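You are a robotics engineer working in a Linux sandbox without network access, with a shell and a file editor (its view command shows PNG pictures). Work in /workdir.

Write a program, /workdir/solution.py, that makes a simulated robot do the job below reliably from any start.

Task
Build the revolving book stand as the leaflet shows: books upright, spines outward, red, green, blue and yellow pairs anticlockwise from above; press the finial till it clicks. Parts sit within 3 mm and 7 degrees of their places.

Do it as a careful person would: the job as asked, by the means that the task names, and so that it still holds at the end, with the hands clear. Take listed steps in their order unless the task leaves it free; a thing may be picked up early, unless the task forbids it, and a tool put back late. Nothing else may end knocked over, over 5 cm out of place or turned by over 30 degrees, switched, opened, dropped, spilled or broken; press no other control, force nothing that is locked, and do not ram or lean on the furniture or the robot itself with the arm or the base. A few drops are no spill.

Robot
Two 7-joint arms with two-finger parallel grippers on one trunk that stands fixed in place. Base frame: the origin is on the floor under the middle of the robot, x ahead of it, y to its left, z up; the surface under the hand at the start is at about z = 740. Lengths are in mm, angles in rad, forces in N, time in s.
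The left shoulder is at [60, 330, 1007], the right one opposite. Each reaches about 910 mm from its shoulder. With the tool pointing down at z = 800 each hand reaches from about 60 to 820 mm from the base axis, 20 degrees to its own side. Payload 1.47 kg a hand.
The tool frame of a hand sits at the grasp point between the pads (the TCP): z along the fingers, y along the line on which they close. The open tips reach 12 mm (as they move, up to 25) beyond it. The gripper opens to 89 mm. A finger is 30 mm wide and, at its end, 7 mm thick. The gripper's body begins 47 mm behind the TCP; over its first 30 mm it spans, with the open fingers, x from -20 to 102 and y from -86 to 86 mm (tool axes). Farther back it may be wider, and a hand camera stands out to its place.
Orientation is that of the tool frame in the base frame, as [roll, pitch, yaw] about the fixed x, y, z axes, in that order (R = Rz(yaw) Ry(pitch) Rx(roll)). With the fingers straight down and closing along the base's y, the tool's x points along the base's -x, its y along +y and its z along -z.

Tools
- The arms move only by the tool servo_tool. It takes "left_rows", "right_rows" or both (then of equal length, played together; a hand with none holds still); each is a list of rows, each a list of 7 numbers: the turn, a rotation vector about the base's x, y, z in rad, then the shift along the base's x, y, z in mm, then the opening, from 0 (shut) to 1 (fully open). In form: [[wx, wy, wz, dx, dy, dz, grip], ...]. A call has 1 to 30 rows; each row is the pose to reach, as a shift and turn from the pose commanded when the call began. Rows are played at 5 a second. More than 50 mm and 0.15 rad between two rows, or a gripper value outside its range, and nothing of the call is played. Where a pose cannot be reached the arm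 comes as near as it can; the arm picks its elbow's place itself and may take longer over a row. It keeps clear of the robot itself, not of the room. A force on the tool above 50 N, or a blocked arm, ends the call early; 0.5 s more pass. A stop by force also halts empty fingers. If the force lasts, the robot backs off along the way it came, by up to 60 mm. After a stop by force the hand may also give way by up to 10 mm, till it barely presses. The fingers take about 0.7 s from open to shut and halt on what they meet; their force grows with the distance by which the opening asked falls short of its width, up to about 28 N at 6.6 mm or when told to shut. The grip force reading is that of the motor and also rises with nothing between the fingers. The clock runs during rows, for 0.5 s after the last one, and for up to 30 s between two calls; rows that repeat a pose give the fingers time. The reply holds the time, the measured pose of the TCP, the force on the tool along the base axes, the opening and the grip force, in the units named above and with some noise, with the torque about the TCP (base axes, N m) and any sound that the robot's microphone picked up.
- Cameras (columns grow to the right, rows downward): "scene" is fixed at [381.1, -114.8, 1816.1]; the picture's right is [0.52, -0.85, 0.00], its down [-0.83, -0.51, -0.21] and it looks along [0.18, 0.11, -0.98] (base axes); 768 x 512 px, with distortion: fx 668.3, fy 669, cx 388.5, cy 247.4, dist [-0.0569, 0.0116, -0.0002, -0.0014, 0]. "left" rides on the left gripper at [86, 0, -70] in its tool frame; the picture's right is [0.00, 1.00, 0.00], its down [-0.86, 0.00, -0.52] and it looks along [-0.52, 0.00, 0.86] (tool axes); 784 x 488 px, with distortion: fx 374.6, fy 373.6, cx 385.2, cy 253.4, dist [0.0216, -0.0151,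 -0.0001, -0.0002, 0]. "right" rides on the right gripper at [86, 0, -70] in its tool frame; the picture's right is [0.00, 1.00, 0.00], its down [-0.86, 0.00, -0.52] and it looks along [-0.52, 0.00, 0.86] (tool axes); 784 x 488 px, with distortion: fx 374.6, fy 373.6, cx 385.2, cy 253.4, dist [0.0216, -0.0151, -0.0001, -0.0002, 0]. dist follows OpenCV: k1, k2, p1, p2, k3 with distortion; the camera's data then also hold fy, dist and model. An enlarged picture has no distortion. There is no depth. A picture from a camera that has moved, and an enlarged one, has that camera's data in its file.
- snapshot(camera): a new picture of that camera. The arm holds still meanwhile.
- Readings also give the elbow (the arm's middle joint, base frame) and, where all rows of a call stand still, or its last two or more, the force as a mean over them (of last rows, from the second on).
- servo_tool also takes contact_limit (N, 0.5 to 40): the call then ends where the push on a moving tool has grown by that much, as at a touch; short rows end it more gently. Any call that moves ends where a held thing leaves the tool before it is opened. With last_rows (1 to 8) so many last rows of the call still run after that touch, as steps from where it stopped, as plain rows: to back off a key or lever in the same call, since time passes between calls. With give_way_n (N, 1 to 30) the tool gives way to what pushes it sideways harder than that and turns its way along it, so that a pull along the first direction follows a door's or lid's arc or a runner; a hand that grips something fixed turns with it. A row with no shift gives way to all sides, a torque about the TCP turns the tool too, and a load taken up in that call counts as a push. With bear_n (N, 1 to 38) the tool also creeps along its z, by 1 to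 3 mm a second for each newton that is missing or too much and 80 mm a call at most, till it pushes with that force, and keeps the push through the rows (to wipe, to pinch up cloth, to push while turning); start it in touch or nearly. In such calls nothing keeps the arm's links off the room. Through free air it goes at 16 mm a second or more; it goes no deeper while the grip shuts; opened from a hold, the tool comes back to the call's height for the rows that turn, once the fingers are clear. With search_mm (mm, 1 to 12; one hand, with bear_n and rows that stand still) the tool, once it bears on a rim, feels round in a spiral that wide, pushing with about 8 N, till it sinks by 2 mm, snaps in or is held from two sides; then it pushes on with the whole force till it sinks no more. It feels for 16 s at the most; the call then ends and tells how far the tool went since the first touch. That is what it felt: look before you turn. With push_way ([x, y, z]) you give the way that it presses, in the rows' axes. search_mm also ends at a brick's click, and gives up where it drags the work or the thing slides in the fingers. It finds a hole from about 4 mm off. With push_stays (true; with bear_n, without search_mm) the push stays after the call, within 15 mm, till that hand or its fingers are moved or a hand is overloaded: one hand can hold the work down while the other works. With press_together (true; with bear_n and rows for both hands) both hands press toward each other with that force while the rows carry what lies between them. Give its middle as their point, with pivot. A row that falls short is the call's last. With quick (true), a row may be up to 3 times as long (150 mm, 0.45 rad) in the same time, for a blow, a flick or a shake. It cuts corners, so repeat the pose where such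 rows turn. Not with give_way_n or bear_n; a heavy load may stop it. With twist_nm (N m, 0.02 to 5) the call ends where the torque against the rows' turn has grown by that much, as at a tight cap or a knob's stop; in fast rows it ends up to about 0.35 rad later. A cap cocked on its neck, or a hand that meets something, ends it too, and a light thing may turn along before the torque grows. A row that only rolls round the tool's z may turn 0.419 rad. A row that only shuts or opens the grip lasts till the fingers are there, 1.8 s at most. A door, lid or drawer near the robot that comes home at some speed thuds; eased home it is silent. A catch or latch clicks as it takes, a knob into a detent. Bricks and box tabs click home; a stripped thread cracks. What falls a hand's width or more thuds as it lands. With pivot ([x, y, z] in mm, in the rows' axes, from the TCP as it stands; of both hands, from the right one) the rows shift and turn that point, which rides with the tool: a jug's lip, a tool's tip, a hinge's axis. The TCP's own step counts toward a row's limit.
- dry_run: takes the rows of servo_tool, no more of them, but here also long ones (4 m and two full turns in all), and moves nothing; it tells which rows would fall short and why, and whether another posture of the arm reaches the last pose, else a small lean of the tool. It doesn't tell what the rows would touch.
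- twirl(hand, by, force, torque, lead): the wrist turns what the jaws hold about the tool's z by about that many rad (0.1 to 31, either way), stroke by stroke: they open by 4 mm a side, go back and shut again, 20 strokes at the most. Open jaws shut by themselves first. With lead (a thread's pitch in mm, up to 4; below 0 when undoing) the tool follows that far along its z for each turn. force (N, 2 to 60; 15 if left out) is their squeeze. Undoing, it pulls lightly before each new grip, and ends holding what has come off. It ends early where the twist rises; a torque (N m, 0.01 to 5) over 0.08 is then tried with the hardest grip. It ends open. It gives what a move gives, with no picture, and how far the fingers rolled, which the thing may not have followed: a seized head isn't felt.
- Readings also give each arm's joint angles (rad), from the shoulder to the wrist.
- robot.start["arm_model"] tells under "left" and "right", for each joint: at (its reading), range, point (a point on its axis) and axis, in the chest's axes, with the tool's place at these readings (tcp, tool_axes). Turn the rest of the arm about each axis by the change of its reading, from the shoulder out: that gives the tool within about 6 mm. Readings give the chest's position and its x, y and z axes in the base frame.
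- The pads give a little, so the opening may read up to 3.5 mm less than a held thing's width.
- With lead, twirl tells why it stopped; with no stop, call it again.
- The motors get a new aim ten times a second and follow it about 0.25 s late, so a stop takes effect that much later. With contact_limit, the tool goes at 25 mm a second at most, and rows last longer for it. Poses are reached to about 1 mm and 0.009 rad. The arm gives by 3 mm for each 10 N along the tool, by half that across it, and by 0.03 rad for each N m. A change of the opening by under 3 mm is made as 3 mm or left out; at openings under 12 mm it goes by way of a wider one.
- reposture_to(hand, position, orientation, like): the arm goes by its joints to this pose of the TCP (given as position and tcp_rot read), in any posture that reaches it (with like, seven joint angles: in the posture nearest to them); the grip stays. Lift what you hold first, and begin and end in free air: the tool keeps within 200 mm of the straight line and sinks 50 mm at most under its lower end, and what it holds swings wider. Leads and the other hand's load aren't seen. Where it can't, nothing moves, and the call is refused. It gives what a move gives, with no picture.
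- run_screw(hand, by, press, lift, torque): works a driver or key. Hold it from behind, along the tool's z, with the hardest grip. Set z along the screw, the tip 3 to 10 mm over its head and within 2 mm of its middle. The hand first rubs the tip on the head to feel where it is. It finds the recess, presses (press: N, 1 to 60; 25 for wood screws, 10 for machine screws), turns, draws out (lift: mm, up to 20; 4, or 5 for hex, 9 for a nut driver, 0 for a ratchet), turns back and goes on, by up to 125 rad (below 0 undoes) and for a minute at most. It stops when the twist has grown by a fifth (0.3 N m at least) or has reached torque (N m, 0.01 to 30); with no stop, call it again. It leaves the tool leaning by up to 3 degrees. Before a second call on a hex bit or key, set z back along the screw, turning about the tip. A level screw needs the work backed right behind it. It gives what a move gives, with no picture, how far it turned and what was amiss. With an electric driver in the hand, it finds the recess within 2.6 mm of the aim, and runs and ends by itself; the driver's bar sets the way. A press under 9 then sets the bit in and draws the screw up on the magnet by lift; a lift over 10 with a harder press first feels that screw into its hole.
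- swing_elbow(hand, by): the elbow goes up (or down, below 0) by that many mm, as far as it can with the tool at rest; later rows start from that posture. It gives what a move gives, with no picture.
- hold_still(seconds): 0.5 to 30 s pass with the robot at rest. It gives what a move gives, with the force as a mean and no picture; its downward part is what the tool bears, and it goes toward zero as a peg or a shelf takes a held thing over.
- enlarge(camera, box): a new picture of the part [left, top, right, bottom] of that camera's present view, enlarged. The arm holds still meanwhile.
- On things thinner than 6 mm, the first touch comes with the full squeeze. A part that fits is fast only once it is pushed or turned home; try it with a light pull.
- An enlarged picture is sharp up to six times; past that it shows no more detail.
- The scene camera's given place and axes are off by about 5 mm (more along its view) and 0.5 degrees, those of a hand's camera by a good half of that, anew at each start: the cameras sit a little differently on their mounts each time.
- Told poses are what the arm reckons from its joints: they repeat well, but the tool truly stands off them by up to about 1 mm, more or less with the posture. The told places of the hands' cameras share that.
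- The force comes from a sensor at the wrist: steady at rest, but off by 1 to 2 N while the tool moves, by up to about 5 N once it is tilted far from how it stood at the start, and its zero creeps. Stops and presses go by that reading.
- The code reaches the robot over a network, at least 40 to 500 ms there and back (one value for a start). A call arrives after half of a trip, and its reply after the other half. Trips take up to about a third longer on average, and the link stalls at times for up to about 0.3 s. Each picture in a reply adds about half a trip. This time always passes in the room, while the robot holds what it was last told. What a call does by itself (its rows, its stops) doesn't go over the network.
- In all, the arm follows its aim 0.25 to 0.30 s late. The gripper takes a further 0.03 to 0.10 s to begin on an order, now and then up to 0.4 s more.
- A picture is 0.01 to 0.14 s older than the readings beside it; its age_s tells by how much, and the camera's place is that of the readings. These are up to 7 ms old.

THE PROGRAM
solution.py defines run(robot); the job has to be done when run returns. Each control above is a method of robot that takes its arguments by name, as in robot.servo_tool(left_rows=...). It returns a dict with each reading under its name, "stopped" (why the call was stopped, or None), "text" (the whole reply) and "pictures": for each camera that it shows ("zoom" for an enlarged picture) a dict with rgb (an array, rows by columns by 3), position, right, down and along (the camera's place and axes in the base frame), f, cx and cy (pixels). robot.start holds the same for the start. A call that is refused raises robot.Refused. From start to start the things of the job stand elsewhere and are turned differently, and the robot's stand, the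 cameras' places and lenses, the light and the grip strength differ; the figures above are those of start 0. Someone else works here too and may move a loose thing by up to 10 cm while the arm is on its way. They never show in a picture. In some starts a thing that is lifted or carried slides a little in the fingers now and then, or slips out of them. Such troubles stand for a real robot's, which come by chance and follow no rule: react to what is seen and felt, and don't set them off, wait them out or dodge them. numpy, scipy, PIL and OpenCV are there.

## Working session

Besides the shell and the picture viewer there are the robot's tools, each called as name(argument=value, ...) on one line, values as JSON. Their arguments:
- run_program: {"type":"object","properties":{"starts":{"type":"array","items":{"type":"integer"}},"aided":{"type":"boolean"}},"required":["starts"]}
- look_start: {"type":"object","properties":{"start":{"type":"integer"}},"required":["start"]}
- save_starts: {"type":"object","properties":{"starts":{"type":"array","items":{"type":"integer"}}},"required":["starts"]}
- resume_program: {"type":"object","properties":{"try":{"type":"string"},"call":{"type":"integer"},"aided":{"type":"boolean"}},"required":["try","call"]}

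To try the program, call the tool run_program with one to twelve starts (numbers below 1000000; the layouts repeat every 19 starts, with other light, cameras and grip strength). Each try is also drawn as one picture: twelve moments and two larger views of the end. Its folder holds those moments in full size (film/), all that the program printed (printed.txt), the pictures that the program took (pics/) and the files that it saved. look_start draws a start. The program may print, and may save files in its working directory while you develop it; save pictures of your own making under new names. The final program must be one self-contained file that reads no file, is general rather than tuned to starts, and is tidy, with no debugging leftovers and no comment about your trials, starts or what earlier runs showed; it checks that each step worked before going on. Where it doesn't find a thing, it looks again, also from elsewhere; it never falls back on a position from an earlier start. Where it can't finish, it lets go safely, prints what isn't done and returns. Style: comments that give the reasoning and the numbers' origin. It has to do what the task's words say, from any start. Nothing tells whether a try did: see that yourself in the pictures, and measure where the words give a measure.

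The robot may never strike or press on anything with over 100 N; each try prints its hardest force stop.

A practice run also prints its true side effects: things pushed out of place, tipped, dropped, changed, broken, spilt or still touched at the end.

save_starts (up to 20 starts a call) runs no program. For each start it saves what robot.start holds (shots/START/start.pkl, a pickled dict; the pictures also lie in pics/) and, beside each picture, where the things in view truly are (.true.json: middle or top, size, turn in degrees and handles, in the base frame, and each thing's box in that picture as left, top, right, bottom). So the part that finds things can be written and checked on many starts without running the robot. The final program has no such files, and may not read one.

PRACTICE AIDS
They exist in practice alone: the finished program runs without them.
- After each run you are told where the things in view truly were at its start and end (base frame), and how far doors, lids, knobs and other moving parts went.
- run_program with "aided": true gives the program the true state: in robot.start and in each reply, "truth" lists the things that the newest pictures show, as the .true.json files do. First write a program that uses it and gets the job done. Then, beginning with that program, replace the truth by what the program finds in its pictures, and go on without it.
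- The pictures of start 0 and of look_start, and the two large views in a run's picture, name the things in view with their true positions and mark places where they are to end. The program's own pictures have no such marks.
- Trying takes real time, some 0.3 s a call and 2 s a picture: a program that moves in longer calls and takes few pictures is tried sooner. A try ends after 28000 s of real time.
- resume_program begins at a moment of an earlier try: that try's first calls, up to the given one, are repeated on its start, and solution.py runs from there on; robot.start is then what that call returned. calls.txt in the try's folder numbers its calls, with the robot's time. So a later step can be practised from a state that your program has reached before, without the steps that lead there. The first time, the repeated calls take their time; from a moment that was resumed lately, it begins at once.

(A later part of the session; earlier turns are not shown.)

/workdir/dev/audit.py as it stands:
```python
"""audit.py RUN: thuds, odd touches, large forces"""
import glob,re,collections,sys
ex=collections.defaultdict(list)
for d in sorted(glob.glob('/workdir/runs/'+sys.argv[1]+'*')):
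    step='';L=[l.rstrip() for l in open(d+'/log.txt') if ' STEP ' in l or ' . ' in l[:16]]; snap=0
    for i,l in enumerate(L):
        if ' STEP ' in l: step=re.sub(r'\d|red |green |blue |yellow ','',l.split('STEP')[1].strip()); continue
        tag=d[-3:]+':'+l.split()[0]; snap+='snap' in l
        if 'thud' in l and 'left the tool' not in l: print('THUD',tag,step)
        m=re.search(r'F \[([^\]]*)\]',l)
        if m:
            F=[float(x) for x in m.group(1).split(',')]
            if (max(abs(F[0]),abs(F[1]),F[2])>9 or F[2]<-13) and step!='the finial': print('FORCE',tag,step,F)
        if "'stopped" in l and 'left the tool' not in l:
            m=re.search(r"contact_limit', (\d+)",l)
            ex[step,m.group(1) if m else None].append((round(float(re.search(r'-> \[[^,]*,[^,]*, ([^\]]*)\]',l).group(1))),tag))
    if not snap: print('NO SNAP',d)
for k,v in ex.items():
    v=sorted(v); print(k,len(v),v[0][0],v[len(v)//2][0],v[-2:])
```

run_program(starts=[197,198,199,200,201,202,203,204,205,206,207,208])

```text
start 197: the program ran to its end; ended at 1529 s after 907 calls; force stops 0; side effects: none; picture: runs/055_start197/film.png
truly, at the start (base frame, mm): weighted foot middle [494.0, -128.0, 818.0], turned -74.0 degrees; bearing ring middle [477.0, 42.0, 752.0], turned -96.0 degrees; lower deck middle [516.0, 187.0, 795.0], turned -96.0 degrees; top deck middle [351.0, 205.0, 759.0], turned -96.0 degrees; partition middle [288.0, 62.0, 792.0], turned -96.0 degrees; turned post middle [330.0, -291.0, 799.0], turned -90.0 degrees; miniature book middle [505.0, -346.0, 783.0], turned -87.0 degrees; miniature book middle [587.0, -417.0, 775.0], turned -2.0 degrees; partition middle [330.0, 58.0, 792.0], turned -96.0 degrees; turned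 post middle [330.0, -347.0, 799.0], turned -90.0 degrees; miniature book middle [413.0, -288.0, 783.0], turned -94.0 degrees; miniature book middle [605.0, -503.0, 775.0], turned 60.0 degrees; partition middle [372.0, 53.0, 792.0], turned -96.0 degrees; turned post middle [330.0, -403.0, 799.0], turned -90.0 degrees; miniature book middle [376.0, -539.0, 775.0], turned 56.0 degrees; miniature book middle [505.0, -288.0, 783.0], turned -92.0 degrees
truly, at the end (base frame, mm): weighted foot middle [478.0, -113.0, 818.0], turned -75.0 degrees; lower deck middle [479.0, -113.0, 813.0], turned -89.0 degrees; top deck middle [479.0, -113.0, 873.0], turned -89.0 degrees; partition middle [491.0, -69.0, 815.0], turned 91.0 degrees; turned post middle [545.0, -177.0, 821.0], turned 23.0 degrees; miniature book middle [434.0, -121.0, 816.0], turned -89.0 degrees; miniature book middle [435.0, -153.0, 816.0], turned -89.0 degrees; turned post middle [542.0, -46.0, 821.0], turned -66.0 degrees; miniature book middle [519.0, -157.0, 816.0], turned 1.0 degrees; miniature book middle [487.0, -157.0, 816.0], turned 1.0 degrees; partition middle [435.0, -100.0, 815.0], turned 1.0 degrees; turned post middle [415.0, -179.0, 821.0], turned 113.0 degrees; miniature book middle [523.0, -73.0, 816.0], turned 91.0 degrees; miniature book middle [524.0, -104.0, 816.0], turned 91.0 degrees; partition middle [466.0, -157.0, 815.0], turned -89.0 degrees; turned post middle [413.0, -49.0, 821.0], turned 69.0 degrees
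yellow book 2, attempt 1: the yellow book slipped out of the fingers
the top deck, attempt 1: the top deck slipped out of the fingers

start 198: the program ran to its end; ended at 1262 s after 885 calls; force stops 0; side effects: none; picture: runs/055_start198/film.png
truly, at the start (base frame, mm): weighted foot middle [612.0, -104.0, 818.0], turned 174.0 degrees; bearing ring middle [602.0, 68.0, 752.0], turned 19.0 degrees; lower deck middle [618.0, 243.0, 795.0], turned -90.0 degrees; top deck middle [452.0, 243.0, 759.0], turned -90.0 degrees; partition middle [405.0, 95.0, 792.0], turned -90.0 degrees; turned post middle [430.0, -241.0, 799.0], turned -90.0 degrees; miniature book middle [573.0, -315.0, 783.0], turned 23.0 degrees; miniature book middle [521.0, -394.0, 783.0], turned -57.0 degrees; partition middle [447.0, 95.0, 792.0], turned -90.0 degrees; turned post middle [430.0, -297.0, 799.0], turned -90.0 degrees; miniature book middle [513.0, -238.0, 783.0], turned -94.0 degrees; miniature book middle [698.0, -340.0, 775.0], turned 159.0 degrees; partition middle [489.0, 95.0, 792.0], turned -90.0 degrees; turned post middle [430.0, -353.0, 799.0], turned -90.0 degrees; miniature book middle [365.0, -484.0, 775.0], turned -98.0 degrees; miniature book middle [605.0, -238.0, 783.0], turned -92.0 degrees
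truly, at the end (base frame, mm): weighted foot middle [521.0, -71.0, 818.0], turned 171.0 degrees; lower deck middle [521.0, -70.0, 813.0], turned -87.0 degrees; top deck middle [522.0, -71.0, 873.0], turned -87.0 degrees; partition middle [532.0, -27.0, 815.0], turned 93.0 degrees; turned post middle [583.0, -2.0, 821.0], turned -86.0 degrees; miniature book middle [477.0, -80.0, 816.0], turned -87.0 degrees; miniature book middle [479.0, -113.0, 816.0], turned -87.0 degrees; turned post middle [460.0, -139.0, 821.0], turned 114.0 degrees; turned post middle [453.0, -9.0, 821.0], turned 25.0 degrees; miniature book middle [564.0, -28.0, 816.0], turned 93.0 degrees; miniature book middle [511.0, -26.0, 816.0], turned -177.0 degrees; miniature book middle [479.0, -29.0, 816.0], turned -177.0 degrees; finial middle [521.0, -71.0, 900.0], turned 43.0 degrees
the lower deck, attempt 1: the finial slipped out of the fingers
the top deck, attempt 1: the top deck slipped out of the fingers

start 199: the program ran to its end; ended at 1162 s after 842 calls; force stops 0; side effects: none; picture: runs/055_start199/film.png
truly, at the start (base frame, mm): weighted foot middle [383.0, -83.0, 818.0], turned -71.0 degrees; bearing ring middle [490.0, 105.0, 752.0], turned -156.0 degrees; lower deck middle [518.0, 243.0, 795.0], turned -90.0 degrees; top deck middle [352.0, 243.0, 759.0], turned -90.0 degrees; partition middle [305.0, 95.0, 792.0], turned -90.0 degrees; turned post middle [330.0, -241.0, 799.0], turned -90.0 degrees; miniature book middle [505.0, -296.0, 783.0], turned -87.0 degrees; miniature book middle [425.0, -413.0, 783.0], turned -72.0 degrees; partition middle [347.0, 95.0, 792.0], turned -90.0 degrees; turned post middle [330.0, -297.0, 799.0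], turned -90.0 degrees; miniature book middle [430.0, -236.0, 783.0], turned 131.0 degrees; miniature book middle [505.0, -412.0, 783.0], turned -86.0 degrees; partition middle [389.0, 95.0, 792.0], turned -90.0 degrees; turned post middle [330.0, -353.0, 799.0], turned -90.0 degrees; miniature book middle [593.0, -366.0, 775.0], turned -157.0 degrees; miniature book middle [505.0, -238.0, 783.0], turned -92.0 degrees
truly, at the end (base frame, mm): lower deck middle [383.0, -83.0, 813.0], turned -88.0 degrees; top deck middle [383.0, -83.0, 873.0], turned -88.0 degrees; turned post middle [320.0, -150.0, 821.0], turned 92.0 degrees; miniature book middle [338.0, -92.0, 816.0], turned -88.0 degrees; miniature book middle [340.0, -124.0, 816.0], turned -88.0 degrees; partition middle [339.0, -71.0, 815.0], turned 2.0 degrees; turned post middle [316.0, -21.0, 821.0], turned 48.0 degrees; miniature book middle [342.0, -40.0, 816.0], turned -178.0 degrees; finial middle [383.0, -83.0, 900.0], turned 92.0 degrees; polishing cloth middle [554.0, -634.0, 767.0], its own corners [[539.0, -619.0, 741.0], [576.0, -727.0, 748.0], [578.0, -575.0, 792.0], [576.0, -516.0, 741.0]], 19% lying open; book board middle [425.0, -325.0, 749.0], turned -90.0 degrees

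start 200: the program ran to its end; ended at 1306 s after 938 calls; force stops 0; side effects: none; picture: runs/055_start200/film.png
truly, at the start (base frame, mm): weighted foot middle [447.0, -92.0, 818.0], turned -87.0 degrees; bearing ring middle [297.0, 4.0, 744.0], turned 33.0 degrees; lower deck middle [518.0, 243.0, 795.0], turned -90.0 degrees; top deck middle [352.0, 243.0, 759.0], turned -90.0 degrees; partition middle [305.0, 95.0, 792.0], turned -90.0 degrees; turned post middle [330.0, -241.0, 799.0], turned -90.0 degrees; miniature book middle [505.0, -296.0, 783.0], turned -87.0 degrees; miniature book middle [278.0, -476.0, 775.0], turned 27.0 degrees; partition middle [347.0, 95.0, 792.0], turned -90.0 degrees; turned post middle [330.0, -297.0, 799.0], turned -90.0 degrees; miniature book middle [413.0, -238.0, 783.0], turned -94.0 degrees; miniature book middle [592.0, -353.0, 775.0], turned 6.0 degrees; partition middle [389.0, 95.0, 792.0], turned -90.0 degrees; turned post middle [330.0, -353.0, 799.0], turned -90.0 degrees; miniature book middle [445.0, -351.0, 783.0], turned -24.0 degrees; miniature book middle [505.0, -238.0, 783.0], turned -92.0 degrees
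truly, at the end (base frame, mm): weighted foot middle [447.0, -92.0, 818.0], turned -87.0 degrees; lower deck middle [447.0, -91.0, 813.0], turned -88.0 degrees; top deck middle [447.0, -92.0, 873.0], turned -88.0 degrees; turned post middle [385.0, -159.0, 821.0], turned 92.0 degrees; miniature book middle [404.0, -132.0, 816.0], turned -88.0 degrees; miniature book middle [402.0, -101.0, 816.0], turned -88.0 degrees; partition middle [459.0, -47.0, 815.0], turned 92.0 degrees; turned post middle [380.0, -30.0, 821.0], turned 26.0 degrees; turned post middle [509.0, -24.0, 821.0], turned -65.0 degrees; miniature book middle [490.0, -49.0, 816.0], turned 92.0 degrees; partition middle [403.0, -80.0, 815.0], turned 2.0 degrees; miniature book middle [406.0, -48.0, 816.0], turned -178.0 degrees; miniature book middle [437.0, -47.0, 816.0], turned -178.0 degrees; finial middle [447.0, -92.0, 900.0], turned 162.0 degrees; polishing cloth middle [554.0, -634.0, 767.0], its own corners [[539.0, -619.0, 741.0], [576.0, -727.0, 748.0], [578.0, -575.0, 792.0], [576.0, -516.0, 741.0]], 19% lying open; book board middle [425.0, -325.0, 749.0], turned -90.0 degrees
red book 2, attempt 1: the red book slipped out of the fingers
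the finial, attempt 1: the finial is not where it was seen

start 201: the program ran to its end; ended at 1104 s after 790 calls; force stops 0; side effects: none; picture: runs/055_start201/film.png
truly, at the start (base frame, mm): weighted foot middle [459.0, -75.0, 818.0], turned -171.0 degrees; bearing ring middle [595.0, 2.0, 744.0], turned 5.0 degrees; lower deck middle [565.0, 263.0, 795.0], turned -88.0 degrees; top deck middle [399.0, 257.0, 759.0], turned -88.0 degrees; partition middle [357.0, 107.0, 792.0], turned -88.0 degrees; turned post middle [380.0, -241.0, 799.0], turned -90.0 degrees; miniature book middle [555.0, -296.0, 783.0], turned -87.0 degrees; miniature book middle [463.0, -354.0, 783.0], turned -93.0 degrees; partition middle [399.0, 109.0, 792.0], turned -88.0 degrees; turned post middle [380.0, -297.0, 799.0], turned -90.0 degrees; miniature book middle [463.0, -238.0, 783.0], turned -94.0 degrees; miniature book middle [349.0, -480.0, 775.0], turned 75.0 degrees; partition middle [441.0, 111.0, 792.0], turned -88.0 degrees; turned post middle [380.0, -353.0, 799.0], turned -90.0 degrees; miniature book middle [463.0, -412.0, 783.0], turned -88.0 degrees; miniature book middle [555.0, -238.0, 783.0], turned -92.0 degrees
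truly, at the end (base frame, mm): weighted foot middle [459.0, -75.0, 818.0], turned -171.0 degrees; lower deck middle [459.0, -75.0, 813.0], turned -88.0 degrees; top deck middle [459.0, -75.0, 873.0], turned -88.0 degrees; partition middle [415.0, -63.0, 815.0], turned 2.0 degrees; turned post middle [393.0, -12.0, 821.0], turned 25.0 degrees; miniature book middle [415.0, -84.0, 816.0], turned -88.0 degrees; miniature book middle [415.0, -116.0, 816.0], turned -88.0 degrees; partition middle [502.0, -87.0, 815.0], turned 2.0 degrees; turned post middle [396.0, -141.0, 821.0], turned 92.0 degrees; miniature book middle [499.0, -118.0, 816.0], turned 1.0 degrees; partition middle [471.0, -31.0, 815.0], turned 92.0 degrees; turned post middle [522.0, -8.0, 821.0], turned -66.0 degrees; partition middle [447.0, -119.0, 815.0], turned -89.0 degrees; turned post middle [526.0, -138.0, 821.0], turned 46.0 degrees; miniature book middle [449.0, -30.0, 816.0], turned -178.0 degrees; finial middle [459.0, -75.0, 900.0], turned 4.0 degrees

start 202: the program ran to its end; ended at 1431 s after 878 calls; force stops 0; side effects: none; picture: runs/055_start202/film.png
truly, at the start (base frame, mm): weighted foot middle [602.0, -36.0, 818.0], turned 57.0 degrees; bearing ring middle [576.0, 130.0, 752.0], turned -56.0 degrees; lower deck middle [624.0, 293.0, 795.0], turned -92.0 degrees; top deck middle [458.0, 298.0, 759.0], turned -92.0 degrees; partition middle [406.0, 152.0, 792.0], turned -92.0 degrees; turned post middle [430.0, -191.0, 799.0], turned -90.0 degrees; miniature book middle [591.0, -260.0, 783.0], turned -75.0 degrees; miniature book middle [471.0, -303.0, 783.0], turned -168.0 degrees; partition middle [448.0, 150.0, 792.0], turned -92.0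 degrees; turned post middle [430.0, -247.0, 799.0], turned -90.0 degrees; miniature book middle [478.0, -198.0, 783.0], turned 89.0 degrees; miniature book middle [368.0, -328.0, 775.0], turned 174.0 degrees; partition middle [490.0, 149.0, 792.0], turned -92.0 degrees; turned post middle [430.0, -303.0, 799.0], turned -90.0 degrees; miniature book middle [591.0, -314.0, 783.0], turned 101.0 degrees; miniature book middle [605.0, -188.0, 783.0], turned -92.0 degrees
truly, at the end (base frame, mm): lower deck middle [513.0, -40.0, 813.0], turned -88.0 degrees; top deck middle [513.0, -40.0, 873.0], turned -88.0 degrees; turned post middle [576.0, 27.0, 821.0], turned -44.0 degrees; miniature book middle [469.0, -49.0, 816.0], turned -88.0 degrees; miniature book middle [470.0, -81.0, 816.0], turned -88.0 degrees; partition middle [557.0, -52.0, 815.0], turned 2.0 degrees; turned post middle [446.0, 22.0, 821.0], turned 25.0 degrees; turned post middle [450.0, -107.0, 821.0], turned 137.0 degrees; miniature book middle [557.0, -30.0, 816.0], turned 92.0 degrees; miniature book middle [557.0, 1.0, 816.0], turned 92.0 degrees; partition middle [469.0, -28.0, 815.0], turned 2.0 degrees; turned post middle [580.0, -103.0, 821.0], turned 24.0 degrees; finial middle [513.0, -40.0, 900.0], turned -172.0 degrees

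start 203: the program ran to its end; ended at 4626 s after 2000 calls; force stops 0; side effects: stand post2 on the floor; picture: runs/055_start203/film.png
truly, at the start (base frame, mm): weighted foot middle [550.0, -133.0, 818.0], turned 36.0 degrees; bearing ring middle [652.0, 14.0, 752.0], turned 97.0 degrees; lower deck middle [668.0, 193.0, 795.0], turned -90.0 degrees; top deck middle [502.0, 193.0, 759.0], turned -90.0 degrees; partition middle [455.0, 45.0, 792.0], turned -90.0 degrees; turned post middle [477.0, -291.0, 799.0], turned -90.0 degrees; miniature book middle [652.0, -347.0, 783.0], turned -87.0 degrees; miniature book middle [745.0, -426.0, 775.0], turned -161.0 degrees; partition middle [497.0, 45.0, 792.0], turned -90.0 degrees; turned post middle [477.0, -347.0, 799.0], turned -90.0 degrees; miniature book middle [525.0, -291.0, 783.0], turned -42.0 degrees; miniature book middle [610.0, -431.0, 783.0], turned -67.0 degrees; partition middle [539.0, 45.0, 792.0], turned -90.0 degrees; turned post middle [476.0, -403.0, 799.0], turned -90.0 degrees; miniature book middle [522.0, -458.0, 783.0], turned 77.0 degrees; miniature book middle [652.0, -289.0, 783.0], turned -92.0 degrees
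truly, at the end (base frame, mm): weighted foot middle [440.0, -96.0, 818.0], turned 36.0 degrees; lower deck middle [440.0, -96.0, 813.0], turned -96.0 degrees; top deck middle [502.0, 193.0, 759.0], turned -90.0 degrees; partition middle [483.0, -111.0, 816.0], turned -6.0 degrees; turned post middle [382.0, -25.0, 821.0], turned -6.0 degrees; miniature book middle [395.0, -99.0, 816.0], turned -96.0 degrees; miniature book middle [392.0, -131.0, 816.0], turned -96.0 degrees; partition middle [455.0, -54.0, 816.0], turned 84.0 degrees; turned post middle [30.0, -180.0, 52.0], turned -60.0 degrees; miniature book middle [476.0, -145.0, 816.0], turned -6.0 degrees; miniature book middle [443.0, -142.0, 816.0], turned -6.0 degrees; partition middle [422.0, -139.0, 815.0], turned -96.0 degrees; turned post middle [269.0, -277.0, 7.0], turned -35.0 degrees; miniature book middle [489.0, -61.0, 816.0], turned 84.0 degrees; miniature book middle [486.0, -93.0, 816.0], turned 84.0 degrees; partition middle [398.0, -81.0, 816.0], turned -6.0 degrees
red book 1, attempt 1: the red book does not stand on the deck
red book 1, attempt 2: the fingers met something on their way to the post
red book 1, attempt 3: the post is not where it was seen
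red book 1, attempt 4: the post is not where it was seen
red book 1, attempt 5: the post is not where it was seen
red book 1, attempt 6: the post is not where it was seen
red book 1, attempt 7: the fingers met something on their way to the post
red book 1, attempt 8: the post is not where it was seen
red book 1, attempt 9: the fingers met something on their way to the post
checking the posts, attempt 1: the fingers met something on their way to the post
checking the posts, attempt 2: the fingers met something on their way to the post
checking the posts, attempt 3: the fingers met something on their way to the post
checking the posts, attempt 4: the post slipped out of the fingers
checking the posts, attempt 5: the right arm was stopped: stopped in row 3 (right hand): the held thing left the tool; the commanded pose is now the measured one
checking the posts, attempt 6: the post does not sit in its place
checking the posts, attempt 7: no post is in sight
checking the posts, attempt 8: no post is in sight
checking the posts, attempt 9: no post is in sight
checking the posts, attempt 10: no post is in sight
checking the posts, attempt 11: no post is in sight
checking the posts, attempt 12: no post is in sight
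Not done: checking the posts, checking yellow book 2, checking yellow

start 204: the program ran to its end; ended at 858 s after 543 calls; force stops 0; side effects: none; picture: runs/055_start204/film.png
truly, at the start (base frame, mm): weighted foot middle [476.0, -157.0, 818.0], turned 88.0 degrees; bearing ring middle [568.0, 13.0, 752.0], turned 88.0 degrees; lower deck middle [568.0, 193.0, 795.0], turned -90.0 degrees; top deck middle [402.0, 193.0, 759.0], turned -90.0 degrees; partition middle [355.0, 45.0, 792.0], turned -90.0 degrees; turned post middle [380.0, -291.0, 799.0], turned -90.0 degrees; miniature book middle [553.0, -330.0, 783.0], turned 101.0 degrees; miniature book middle [354.0, -539.0, 775.0], turned -159.0 degrees; partition middle [397.0, 45.0, 792.0], turned -90.0 degrees; turned post middle [380.0, -347.0, 799.0], turned -90.0 degrees; miniature book middle [463.0, -288.0, 783.0], turned -94.0 degrees; miniature book middle [645.0, -452.0, 775.0], turned 7.0 degrees; partition middle [439.0, 45.0, 792.0], turned -90.0 degrees; turned post middle [380.0, -403.0, 799.0], turned -90.0 degrees; miniature book middle [502.0, -467.0, 783.0], turned -90.0 degrees; miniature book middle [555.0, -288.0, 783.0], turned -92.0 degrees
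truly, at the end (base frame, mm): weighted foot middle [461.0, -128.0, 818.0], turned 86.0 degrees; bearing ring middle [461.0, -128.0, 762.0], turned 96.0 degrees; lower deck middle [461.0, -128.0, 813.0], turned -91.0 degrees; top deck middle [402.0, 193.0, 759.0], turned -90.0 degrees; partition middle [447.0, -171.0, 816.0], turned -91.0 degrees; turned post middle [398.0, -61.0, 821.0], turned 21.0 degrees; miniature book middle [553.0, -330.0, 783.0], turned 101.0 degrees; miniature book middle [354.0, -539.0, 775.0], turned -159.0 degrees; partition middle [476.0, -84.0, 815.0], turned 89.0 degrees; turned post middle [527.0, -64.0, 821.0], turned -69.0 degrees; miniature book middle [463.0, -288.0, 783.0], turned -94.0 degrees; miniature book middle [645.0, -452.0, 775.0], turned 7.0 degrees; partition middle [504.0, -139.0, 816.0], turned -1.0 degrees; turned post middle [537.0, -243.0, 747.0], turned -90.0 degrees; miniature book middle [502.0, -467.0, 783.0], turned -90.0 degrees; miniature book middle [555.0, -288.0, 783.0], turned -92.0 degrees
the lower deck, attempt 1: no finial is in sight
post 4, attempt 1: the post slipped out of the fingers
post 4, attempt 2: the right arm met something
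post 4, attempt 3: the right arm fell short of its aim
post 4, attempt 4: the right arm fell short of its aim
post 4, attempt 5: the right arm fell short of its aim
post 4, attempt 6: the right arm fell short of its aim
post 4, attempt 7: the right arm fell short of its aim
post 4, attempt 8: the right arm fell short of its aim
post 4, attempt 9: the right arm fell short of its aim
post 4, attempt 10: the right arm fell short of its aim
post 4, attempt 11: the right arm fell short of its aim
post 4, attempt 12: the right arm fell short of its aim
Not done: post 4, red book 1, red book 2, green book 1, green book 2, 
clearing the right hand: the right arm fell short of its aim

start 205: the program ran to its end; ended at 1174 s after 863 calls; force stops 0; side effects: none; picture: runs/055_start205/film.png
truly, at the start (base frame, mm): weighted foot middle [532.0, -87.0, 818.0], turned -48.0 degrees; bearing ring middle [540.0, 115.0, 752.0], turned -92.0 degrees; lower deck middle [568.0, 263.0, 795.0], turned -92.0 degrees; top deck middle [402.0, 268.0, 759.0], turned -92.0 degrees; partition middle [350.0, 122.0, 792.0], turned -92.0 degrees; turned post middle [380.0, -241.0, 799.0], turned -90.0 degrees; miniature book middle [555.0, -296.0, 783.0], turned -87.0 degrees; miniature book middle [318.0, -341.0, 775.0], turned 165.0 degrees; partition middle [392.0, 120.0, 792.0], turned -92.0 degrees; turned post middle [380.0, -297.0, 799.0], turned -90.0 degrees; miniature book middle [463.0, -238.0, 783.0], turned -94.0 degrees; miniature book middle [652.0, -341.0, 775.0], turned -119.0 degrees; partition middle [434.0, 119.0, 792.0], turned -92.0 degrees; turned post middle [380.0, -353.0, 799.0], turned -90.0 degrees; miniature book middle [463.0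, -412.0, 783.0], turned -88.0 degrees; miniature book middle [555.0, -238.0, 783.0], turned -92.0 degrees
truly, at the end (base frame, mm): lower deck middle [520.0, -70.0, 813.0], turned -89.0 degrees; top deck middle [520.0, -71.0, 873.0], turned -89.0 degrees; turned post middle [585.0, -135.0, 821.0], turned 0.0 degrees; miniature book middle [475.0, -79.0, 816.0], turned -90.0 degrees; miniature book middle [476.0, -111.0, 816.0], turned -90.0 degrees; partition middle [477.0, -57.0, 815.0], turned 1.0 degrees; turned post middle [455.0, -6.0, 821.0], turned 23.0 degrees; miniature book middle [560.0, -115.0, 816.0], turned 0.0 degrees; miniature book middle [528.0, -115.0, 816.0], turned 0.0 degrees; partition middle [563.0, -83.0, 815.0], turned 1.0 degrees; turned post middle [456.0, -136.0, 821.0], turned 113.0 degrees; miniature book middle [564.0, -29.0, 816.0], turned 91.0 degrees; miniature book middle [565.0, -62.0, 816.0], turned 91.0 degrees; turned post middle [584.0, -4.0, 821.0], turned -67.0 degrees; finial middle [520.0, -71.0, 900.0], turned 169.0 degrees; polishing cloth middle [604.0, -635.0, 767.0], its own corners [[588.0, -620.0, 741.0], [626.0, -727.0, 748.0], [627.0, -575.0, 792.0], [626.0, -517.0, 741.0]], 19% lying open
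the bearing ring, attempt 1: the bearing ring slipped out of the fingers

start 206: the program ran to its end; ended at 1459 s after 1034 calls; force stops 0; side effects: none; picture: runs/055_start206/film.png
truly, at the start (base frame, mm): weighted foot middle [476.0, -55.0, 818.0], turned -173.0 degrees; bearing ring middle [598.0, 49.0, 744.0], turned -99.0 degrees; lower deck middle [569.0, 294.0, 795.0], turned -90.0 degrees; top deck middle [403.0, 294.0, 759.0], turned -90.0 degrees; partition middle [357.0, 146.0, 792.0], turned -90.0 degrees; turned post middle [380.0, -191.0, 799.0], turned -90.0 degrees; miniature book middle [555.0, -246.0, 783.0], turned -87.0 degrees; miniature book middle [435.0, -311.0, 783.0], turned 92.0 degrees; partition middle [399.0, 146.0, 792.0], turned -90.0 degrees; turned post middle [380.0, -247.0, 799.0], turned -90.0 degrees; miniature book middle [463.0, -188.0, 783.0], turned -94.0 degrees; miniature book middle [491.0, -422.0, 775.0], turned -63.0 degrees; partition middle [441.0, 146.0, 792.0], turned -90.0 degrees; turned post middle [380.0, -303.0, 799.0], turned -90.0 degrees; miniature book middle [543.0, -355.0, 783.0], turned 162.0 degrees; miniature book middle [539.0, -191.0, 783.0], turned -79.0 degrees
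truly, at the end (base frame, mm): weighted foot middle [479.0, -40.0, 818.0], turned -172.0 degrees; bearing ring middle [479.0, -40.0, 762.0], turned -102.0 degrees; lower deck middle [479.0, -40.0, 813.0], turned -88.0 degrees; top deck middle [479.0, -40.0, 873.0], turned -88.0 degrees; turned post middle [542.0, 27.0, 821.0], turned -88.0 degrees; miniature book middle [436.0, -81.0, 816.0], turned -89.0 degrees; miniature book middle [436.0, -49.0, 816.0], turned -88.0 degrees; turned post middle [412.0, 24.0, 821.0], turned 48.0 degrees; miniature book middle [520.0, -84.0, 816.0], turned 1.0 degrees; miniature book middle [523.0, 1.0, 816.0], turned 91.0 degrees; partition middle [436.0, -27.0, 815.0], turned 2.0 degrees; turned post middle [416.0, -106.0, 821.0], turned 114.0 degrees; miniature book middle [470.0, 5.0, 816.0], turned -178.0 degrees; finial middle [479.0, -40.0, 900.0], turned 2.0 degrees; polishing cloth middle [604.0, -584.0, 767.0], its own corners [[589.0, -569.0, 741.0], [626.0, -677.0, 748.0], [629.0, -524.0, 790.0], [626.0, -466.0, 741.0]], 19% lying open
yellow book 2, attempt 1: the yellow book slipped out of the fingers
yellow book 2, attempt 2: the yellow book slipped out of the fingers

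start 207: the program ran to its end; ended at 1213 s after 871 calls; force stops 0; side effects: none; picture: runs/055_start207/film.png
truly, at the start (base frame, mm): weighted foot middle [490.0, -96.0, 818.0], turned -80.0 degrees; bearing ring middle [579.0, 103.0, 752.0], turned 172.0 degrees; lower deck middle [568.0, 243.0, 795.0], turned -90.0 degrees; top deck middle [402.0, 243.0, 759.0], turned -90.0 degrees; partition middle [355.0, 95.0, 792.0], turned -90.0 degrees; turned post middle [380.0, -241.0, 799.0], turned -90.0 degrees; miniature book middle [555.0, -296.0, 783.0], turned -87.0 degrees; miniature book middle [351.0, -483.0, 775.0], turned 37.0 degrees; partition middle [397.0, 95.0, 792.0], turned -90.0 degrees; turned post middle [380.0, -297.0, 799.0], turned -90.0 degrees; miniature book middle [421.0, -234.0, 783.0], turned 165.0 degrees; miniature book middle [652.0, -335.0, 775.0], turned 27.0 degrees; partition middle [439.0, 95.0, 792.0], turned -90.0 degrees; turned post middle [380.0, -353.0, 799.0], turned -90.0 degrees; miniature book middle [540.0, -482.0, 775.0], turned -34.0 degrees; miniature book middle [555.0, -238.0, 783.0], turned -92.0 degrees
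truly, at the end (base frame, mm): weighted foot middle [497.0, -88.0, 818.0], turned -79.0 degrees; lower deck middle [497.0, -87.0, 813.0], turned -87.0 degrees; top deck middle [497.0, -87.0, 873.0], turned -88.0 degrees; miniature book middle [454.0, -129.0, 816.0], turned -87.0 degrees; miniature book middle [453.0, -96.0, 816.0], turned -87.0 degrees; turned post middle [429.0, -25.0, 821.0], turned 16.0 degrees; turned post middle [435.0, -155.0, 821.0], turned 115.0 degrees; finial middle [497.0, -88.0, 900.0], turned 78.0 degrees; polishing cloth middle [604.0, -634.0, 767.0], its own corners [[589.0, -619.0, 741.0], [626.0, -727.0, 748.0], [628.0, -575.0, 792.0], [626.0, -516.0, 741.0]], 19% lying open; book board middle [475.0, -325.0, 749.0], turned -90.0 degrees
the top deck, attempt 1: the top deck slipped out of the fingers
Not right: blue book 1 stands 3.3 mm and 1 degrees off

start 208: the program ran to its end; ended at 1427 s after 991 calls; force stops 0; side effects: none; picture: runs/055_start208/film.png
truly, at the start (base frame, mm): weighted foot middle [515.0, -93.0, 818.0], turned 106.0 degrees; bearing ring middle [526.0, 115.0, 752.0], turned 73.0 degrees; lower deck middle [568.0, 243.0, 795.0], turned -90.0 degrees; top deck middle [402.0, 243.0, 759.0], turned -90.0 degrees; partition middle [355.0, 95.0, 792.0], turned -90.0 degrees; turned post middle [380.0, -241.0, 799.0], turned -90.0 degrees; miniature book middle [543.0, -308.0, 783.0], turned -11.0 degrees; miniature book middle [558.0, -372.0, 783.0], turned -1.0 degrees; partition middle [397.0, 95.0, 792.0], turned -90.0 degrees; turned post middle [380.0, -297.0, 799.0], turned -90.0 degrees; miniature book middle [463.0, -238.0, 783.0], turned -94.0 degrees; miniature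 book middle [540.0, -481.0, 775.0], turned -94.0 degrees; partition middle [439.0, 95.0, 792.0], turned -90.0 degrees; turned post middle [380.0, -353.0, 799.0], turned -90.0 degrees; miniature book middle [466.0, -481.0, 775.0], turned 119.0 degrees; miniature book middle [555.0, -238.0, 783.0], turned -92.0 degrees
truly, at the end (base frame, mm): weighted foot middle [507.0, -81.0, 818.0], turned 106.0 degrees; lower deck middle [507.0, -81.0, 813.0], turned -83.0 degrees; top deck middle [507.0, -81.0, 873.0], turned -83.0 degrees; miniature book middle [467.0, -126.0, 816.0], turned -84.0 degrees; miniature book middle [463.0, -93.0, 816.0], turned -84.0 degrees; turned post middle [435.0, -24.0, 821.0], turned 40.0 degrees; turned post middle [450.0, -153.0, 821.0], turned 119.0 degrees; partition middle [462.0, -73.0, 815.0], turned 7.0 degrees; finial middle [507.0, -81.0, 900.0], turned 45.0 degrees; polishing cloth middle [604.0, -634.0, 767.0], its own corners [[589.0, -619.0, 741.0], [626.0, -727.0, 748.0], [628.0, -575.0, 792.0], [626.0, -516.0, 741.0]], 19% lying open; book board middle [475.0, -325.0, 749.0], turned -90.0 degrees
the lower deck, attempt 1: the finial is not where it was seen
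partition 4, attempt 1: the partition slipped out of the fingers
partition 4, attempt 2: the fingers missed the partition
```

```bash
cd /workdir && cp -r src keep/src_055 && ls runs | tail -14 && python3 dev/audit.py 055 2>&1 | tail -40
```

```text
054_start195
054_start196
055_start197
055_start198
055_start199
055_start200
055_start201
055_start202
055_start203
055_start204
055_start205
055_start206
055_start207
055_start208
THUD 203:441 book 
THUD 203:442 book 
FORCE 203:1584 checking the posts [0.2, 3.4, 14.8]
FORCE 203:1586 checking the posts [-0.1, 2.7, 11.2]
FORCE 203:1643 checking the posts [5.0, -12.2, 3.9]
NO SNAP /workdir/runs/055_start203
FORCE 204:452 post  [1.0, 0.8, 12.8]
NO SNAP /workdir/runs/055_start204
('the foot', '3') 10 870 871 [(875, '198:66'), (875, '198:67')]
('the lower deck', '3') 2 770 771 [(770, '204:122'), (771, '197:110')]
('the lower deck', '5') 11 860 861 [(864, '198:149'), (866, '200:108')]
('partition ', '4') 42 858 859 [(868, '200:170'), (869, '204:268')]
('post ', '4') 44 865 866 [(867, '207:419'), (867, '208:459')]
('book ', '3') 100 770 857 [(860, '208:683'), (861, '200:734')]
('the top deck', '5') 10 895 896 [(896, '207:816'), (896, '208:936')]
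('the finial', '5') 9 902 903 [(903, '208:969'), (913, '201:769')]
('the finial', '4') 10 941 941 [(942, '207:855'), (942, '208:977')]
('partition ', '7') 1 868 868 [(868, '199:217')]
('the finial', '3') 3 770 771 [(771, '200:892'), (774, '199:787')]
('book ', '4') 1 829 829 [(829, '203:553')]
('book ', '5') 3 772 777 [(777, '203:579'), (777, '203:817')]
('checking the posts', '5') 3 772 775 [(775, '203:1473'), (775, '203:1537')]
('checking the posts', '4') 1 826 826 [(826, '203:1696')]
('post ', '8') 1 858 858 [(858, '204:537')]
('book ', '6') 1 770 770 [(770, '206:868')]
('partition ', '3') 2 766 797 [(766, '208:357'), (797, '208:398')]
```

```bash
cd /workdir && cat src/20_hand.py
```

```text
# ---------------------------------------------------------------------------------------------
# One arm with its gripper and camera.
# ---------------------------------------------------------------------------------------------

# Fingertips and loads cross the table at this height, which clears the finished stand.
CROSSING = SPINDLE_TOP + 25


class Hand:
    """One arm, moved by whole poses in the base frame."""

    def __init__(self, robot, side):
        self.robot, self.side, self.sign = robot, side, 1 if side == "left" else -1
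        self.mount = Pose()             # how the camera truly sits, in its told axes
        self.balance = np.ones(3)
        self.thing = self.held = None   # the load, and its pose in the tool frame
        self.grasp = self.trace = None  # how it was taken, and where its edges showed just then
        self.asked_opening = FULL_OPENING
        self.clicked = self.stuck = False
        self.read(robot.start)
        self.aim = self.pose            # rows count from the commanded pose, so it is tracked here
        self.wide = View(robot.start["pictures"][side], self)
        self.from_camera = self.wide.told.inverse() @ self.pose

    def read(self, reply):
        def value(name):
            return reply[f"{self.side}_{name}"]
        self.reply = reply
        self.note(Pose(value("position"), Rotation.from_euler("xyz", value("tcp_rot")).as_matrix()))
        self.force, self.twist = np.array(value("ft_force"), float), value("moment")[2]
        self.opening = float(value("opening"))
        self.joints = np.array(value("joint angles"), float)
        self.clicked |= any(sound in str(reply.get("heard")) for sound in ("snap", "click"))

    def note(self, pose):
        self.pose = pose
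        if self.thing:
            self.thing.pose = pose @ self.held

    def look(self, points=None):
        """A new view. The arm still settles by some 0.3 mm after a move, which the camera's place tells."""
        picture = self.picture(points)
        camera = camera_pose(picture)
        self.from_camera = self.from_camera.toward(camera.inverse() @ self.pose, 0.1)
        self.note(camera @ self.from_camera)
        return View(picture, self)

    def picture(self, points):
        """Enlarged round the given points, if there are any."""
        if points is not None:
            pixels = self.wide.project((self.wide.tool @ self.pose.inverse())(points))
            size = np.array(self.wide.size, float)
            low, high = np.clip(pixels.min(0) - 25, 0, size), np.clip(pixels.max(0) + 25, 0, size)
            half = size / 2 * max(((high - low) / size).max(), 1 / 6)
            if half[0] < 0.45 * size[0]:
                middle = np.clip((low + high) / 2, half, size - half)
                box = np.r_[middle - half, middle + half].tolist()
                return self.robot.enlarge(camera=self.side, box=box)["pictures"]["zoom"]
        return self.robot.snapshot(camera=self.side)["pictures"][self.side]

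    def bearing(self, point):
        d = point - SHOULDER[self.side]
        return np.arctan2(d[1], d[0])

    def beside(self, tool, by):
        """The pose shifted along its closing line, to the side nearer the shoulder."""
        return tool.shifted(tool.R[:, 1] * np.copysign(by, tool.R[:, 1] @ (SHOULDER[self.side] - tool.p)))

    def spare_reach(self, tool):
        """By the arm's model the wrist lies 247 mm behind the TCP and 76 mm toward the shoulder,
        and at most 649 mm from it."""
        along, way = tool.R[:, 2], tool.p - 247 * tool.R[:, 2] - SHOULDER[self.side]
        return 649 - np.hypot(way @ along, norm(np.cross(way, along)) - 76)

    def within_reach(self, tool):
        for _ in range(3):
            tool = tool.shifted(turn_z(self.bearing(tool.p))[:, 0] * min(self.spare_reach(tool) - 6, 0))
        return tool

    def wrist(self, tool=None):
        """The last joint's angle, anticlockwise from above, now or foreseen for a pose. It is zero
        with the camera facing away from the forearm and ends at 3.05 rad either way."""
        now = self.joints[6] * self.sign
        if tool is None:
            return now
        return wrap(now + tool.yaw - self.aim.yaw - self.bearing(tool.p) + self.bearing(self.aim.p))

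    def strain(self, tool):
        """How awkward a pose is. The wrist bends with ease only to point the tool away from the arm."""
        ahead, aside, _ = tool.R[:, 2] @ turn_z(self.bearing(tool.p))
        return abs(self.wrist(tool)) + 3 * abs(aside) + 6 * max(-ahead, 0)

    def room(self, points, tool, opening):
        """The least margin of a pose, up to 15 mm: to these points, the table, and the arm's limits."""
        return min(15, clearance(points, tool, opening), lowest(tool, BODY_BOXES) - TRAY,
                   self.spare_reach(tool) - 4, 50 * (2.95 - abs(self.wrist(tool))))

    def rows(self, poses):
        """Poses as rows, whose turns run on smoothly past half a revolution."""
        rows, by = [], np.zeros(3)
        for pose in poses:
            short = turn_vector(pose.R @ self.aim.R.T)
            by = short if norm(short - by) < PI else short - 2 * PI * unit(short)
            rows.append(np.r_[by.round(3), (pose.p - self.aim.p).round(1), self.asked_opening / FULL_OPENING])
        return np.array(rows)

    def reaches(self, tool):
        """On the way to a tilted pose the wrist may pass straight and swing to its end, so the robot is asked."""
        if tool.R[2, 2] < -0.95:
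            return True
        start = self.lifted(self.aim)
        rows = self.rows([start, *self.leg(start, self.lifted(tool), 220)[::-3][::-1], tool])
        return "fall short" not in self.robot.dry_run(**{f"{self.side}_rows": rows.tolist()})["text"]

    def best_of(self, rated, margin):
        """The best of some rated poses, or one up to `margin` worse if only that is in reach."""
        rated = sorted(rated, key=lambda pair: -pair[0])[:20]
        return next((tool for worth, tool in rated if worth > rated[0][0] - margin and self.reaches(tool)), rated[0][1])

    def play(self, poses, **options):
        """Plays poses as rows; True if a touch or a force stopped them."""
        while poses:
            rows, poses, start = self.rows(poses[:20]), poses[20:], self.aim
            self.read(self.robot.servo_tool(**{f"{self.side}_rows": rows.tolist()}, **options))
            by, shift, stopped = rows[-1, :3], rows[-1, 3:6], self.reply["stopped"] or ""
            if self.thing and (self.opening < self.grasp.width / 2 or "left the tool" in stopped):
                thing, self.thing, self.aim = self.thing, None, self.pose
                raise Trouble(f"the {thing} slipped out of the fingers")
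            if stopped and "contact_limit" not in options:
                self.aim = self.pose
            else:
                # After a touch the commanded pose lies on the line, as far along as the tool got.
                share = (self.pose.p - start.p) @ shift / (shift @ shift + 1e-9) if stopped else 1
                self.aim = Pose(start.p + share * shift, turn(np.clip(share, 0, 1) * by) @ start.R)
            if stopped:
                return True
        return False

    def leg(self, start, stop, speed, via=()):
        """A way in steps of one row, turning in the sense that keeps the wrist off its end."""
        by = self.wrist(stop) - self.wrist(start) + self.bearing(stop.p) - self.bearing(start.p)
        lean = turn_vector(turn_z(-by) @ stop.R @ start.R.T)
        corners = np.vstack([start.p, *via, stop.p])
        run = np.r_[0, np.linalg.norm(np.diff(corners, axis=0), axis=1).cumsum()]
        count = int(max(run[-1] / (speed / 5), np.hypot(by, norm(lean)) / 0.14)) + 1
        return [self.within_reach(Pose([np.interp(share * run[-1], run, axis) for axis in corners.T],
                                       turn_z(share * by) @ turn(share * lean) @ start.R))
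                for share in np.arange(1, count + 1) / count]

    def go(self, stop, via=(), speed=220.0, opening=None):
        """Moves through free air, by way of the points `via`. If the arm falls short it is off
        the planned way, so it feels its way over the rest."""
        if opening is not None:
            self.asked_opening = opening
        poses, force = self.leg(self.aim, stop, speed, via), self.force
        for care in ({}, {"contact_limit": 8}):
            if self.play(poses + poses[-1:], **care):
                raise Trouble(f"the {self.side} arm was stopped: {self.reply['stopped']}")
            if norm(self.pose.p - self.aim.p) < 5 and self.pose.angle_to(self.aim) < 0.04:
                # Readings scatter round the commanded pose, so leaning on them keeps the reckoning true.
                self.aim = self.aim.toward(self.pose, 0.15)
                return
            self.aim = self.pose
            if norm(self.force) > norm(force) + 8:
                raise Trouble(f"the {self.side} arm met something")
            self.ease()
            poses = self.leg(self.aim, stop, speed / 2)
        self.stuck = True
        raise OutOfReach(f"the {self.side} arm fell short of its aim")

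    def feel(self, tool, speed, limit):
        """Moves until the push has grown by `limit`; True if it did."""
        return self.play(self.leg(self.aim, tool, speed), contact_limit=limit)

    def set_opening(self, opening):
        self.asked_opening = min(opening, FULL_OPENING)
        self.play([self.aim])

    def lifted(self, tool, level=CROSSING):
        """The pose raised till fingers, camera and load are above a level."""
        low = lowest(tool, finger_boxes(18) + BODY_BOXES)
        if self.thing:
            low = min(low, self.thing.at(tool @ self.held).bottom)
        return tool.shifted(UP * max(level - low, 0))

    def rise(self, level=CROSSING):
        if self.lifted(self.aim, level).p[2] > self.aim.p[2] + 1:
            self.go(self.lifted(self.aim, level))

    def travel(self, tool, opening=None, level=CROSSING):
        """Up, across and down."""
        self.rise(level)
        upper, fore, bend = self.joints[[2, 4, 5]]
        if self.stuck or abs(fore) > 2.4 or (not self.thing and (abs(upper) > PI / 2 or bend < 0)):
            self.untangle()
        self.ease()
        self.go(self.lifted(tool, level), opening=opening)
        self.ease()
        if tool.p[2] < self.aim.p[2] - 1:
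            self.go(tool)

    def untangle(self):
        """An arm that has turned over, or whose wrist is bent backward, soon meets a joint's end.
        Near the shoulder every posture is in reach, and there is room to change it."""
        self.rise()
        near = tool_pose(SHOULDER[self.side] + 300 * turn_z(self.bearing(self.aim.p))[:, 0], heading_of(self.aim))
        near, self.stuck = self.lifted(near, CROSSING + 50), False
        self.play(self.leg(self.aim, near, 200))
        self.aim = self.pose
        self.raise_elbow()
        self.straighten(near)

    def ease(self):
        """The elbow creeps sideways, most of all in tilted work, till some joint meets its end.
        The roll of the upper arm and of the forearm, zero with the elbow upright, tell of that."""
        upper, fore = abs(self.joints[[2, 4]])
        if (upper > 0.6 or fore > 0.3) and upper < PI / 2:
            self.raise_elbow()

    def raise_elbow(self):
        with suppress(self.robot.Refused):
            self.read(self.robot.swing_elbow(hand=self.side, by=150))

    def straighten(self, tool):
        """Goes by the joints to a pose, with the elbow upright over the arm."""
        bearing = self.bearing(tool.p)
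        like = [-self.sign * bearing, 0.0, 0.0, 2.0, 0.0, 1.0, self.sign * wrap(heading_of(tool) - bearing)]
        try:
            self.read(self.robot.reposture_to(
                hand=self.side, position=tool.p.tolist(), like=[float(a) for a in like],
                orientation=Rotation.from_matrix(tool.R).as_euler("xyz").tolist()))
            self.aim = self.pose if self.reply["stopped"] else tool
        except self.robot.Refused:
            self.go(tool)

    def hold(self, pose):
        """Notes that the load is now at this pose."""
        self.thing.pose, self.held = pose, self.pose.inverse() @ pose

    def slid(self, by):
        """Where the load would be after sliding by about so many mm. It sinks, and if it hangs to
        one side it swings down too; friction holds it as if at 19 mm from the pads' middle."""
        down = -self.pose.R[2] * (1, 0, 1)
        swing = np.cross(self.held(self.thing.shape.middle) - PADS, down) * (0, 1, 0) / 19 ** 2
        return nudged(self.pose, np.r_[down, swing] * by / (1 + 50 * norm(swing)), PADS) @ self.held

    def holding_at(self, goal):
        """The tool's pose that puts the load at `goal`."""
        return goal @ self.held.inverse()

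    def settle(self, goal, within=0.6):
        """Brings the load's underside to `goal`. The joints move in steps worth up to 1 mm, while
        the readings are good to 0.1 mm, so the aim is nudged till a step falls near enough."""
        self.go(self.holding_at(goal), speed=120)
        for _ in range(4):
            miss = at_height(goal.p - self.thing.pose.p, 0)
            if norm(miss) < within:
                break
            self.play([self.aim.shifted(0.5 * miss)])

    def lower(self, z, limit=4.0):
        """Lowers the load till it rests, which should be at the height `z`. Stops come 0.3 s late,
        so the first and last millimetres, where a touch is likely, go slowly."""
        for stop, speed, push in ((max(self.thing.pose.p[2] - 9, z + 4), 7, limit), (z + 4, 25, 2 * limit),
                                  (z - 4, 7, limit)):
            way = self.thing.pose.p[2] - stop
            if way > 1 and self.feel(self.aim.shifted(-UP * way), speed, push):
                break

    def draw_out(self, way, idle_force, idle_twist):
        """Lifts the load in short steps. Twisted by half a degree, a part binds in its rack and would
        take the tray along, so the hand yields whenever it bears 2 N more than the part's weight."""
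        start, thing = self.aim, self.thing
        for _ in range(14):
            pull, risen = self.force - idle_force, (self.aim.p - start.p) @ way
            if -pull[2] > WEIGHTS.get(thing.shape, 0.5) + 2:
                self.go(Pose(self.aim.p - min(risen, 5) * way + at_height(0.2 * pull, 0),
                             turn_z(0.004 * np.sign(self.twist - idle_twist)) @ self.aim.R))
            elif risen < 22:
                self.go(self.aim.shifted(way * (4 + risen)), speed=60)
            else:
                return
        self.feel(start, 15, WEIGHTS.get(thing.shape, 0.5) + 12)
        self.release()
        raise Trouble(f"the {thing} is stuck")

    def release(self, opening=None):
        self.thing = None
        self.set_opening(opening or self.grasp.opening)
```

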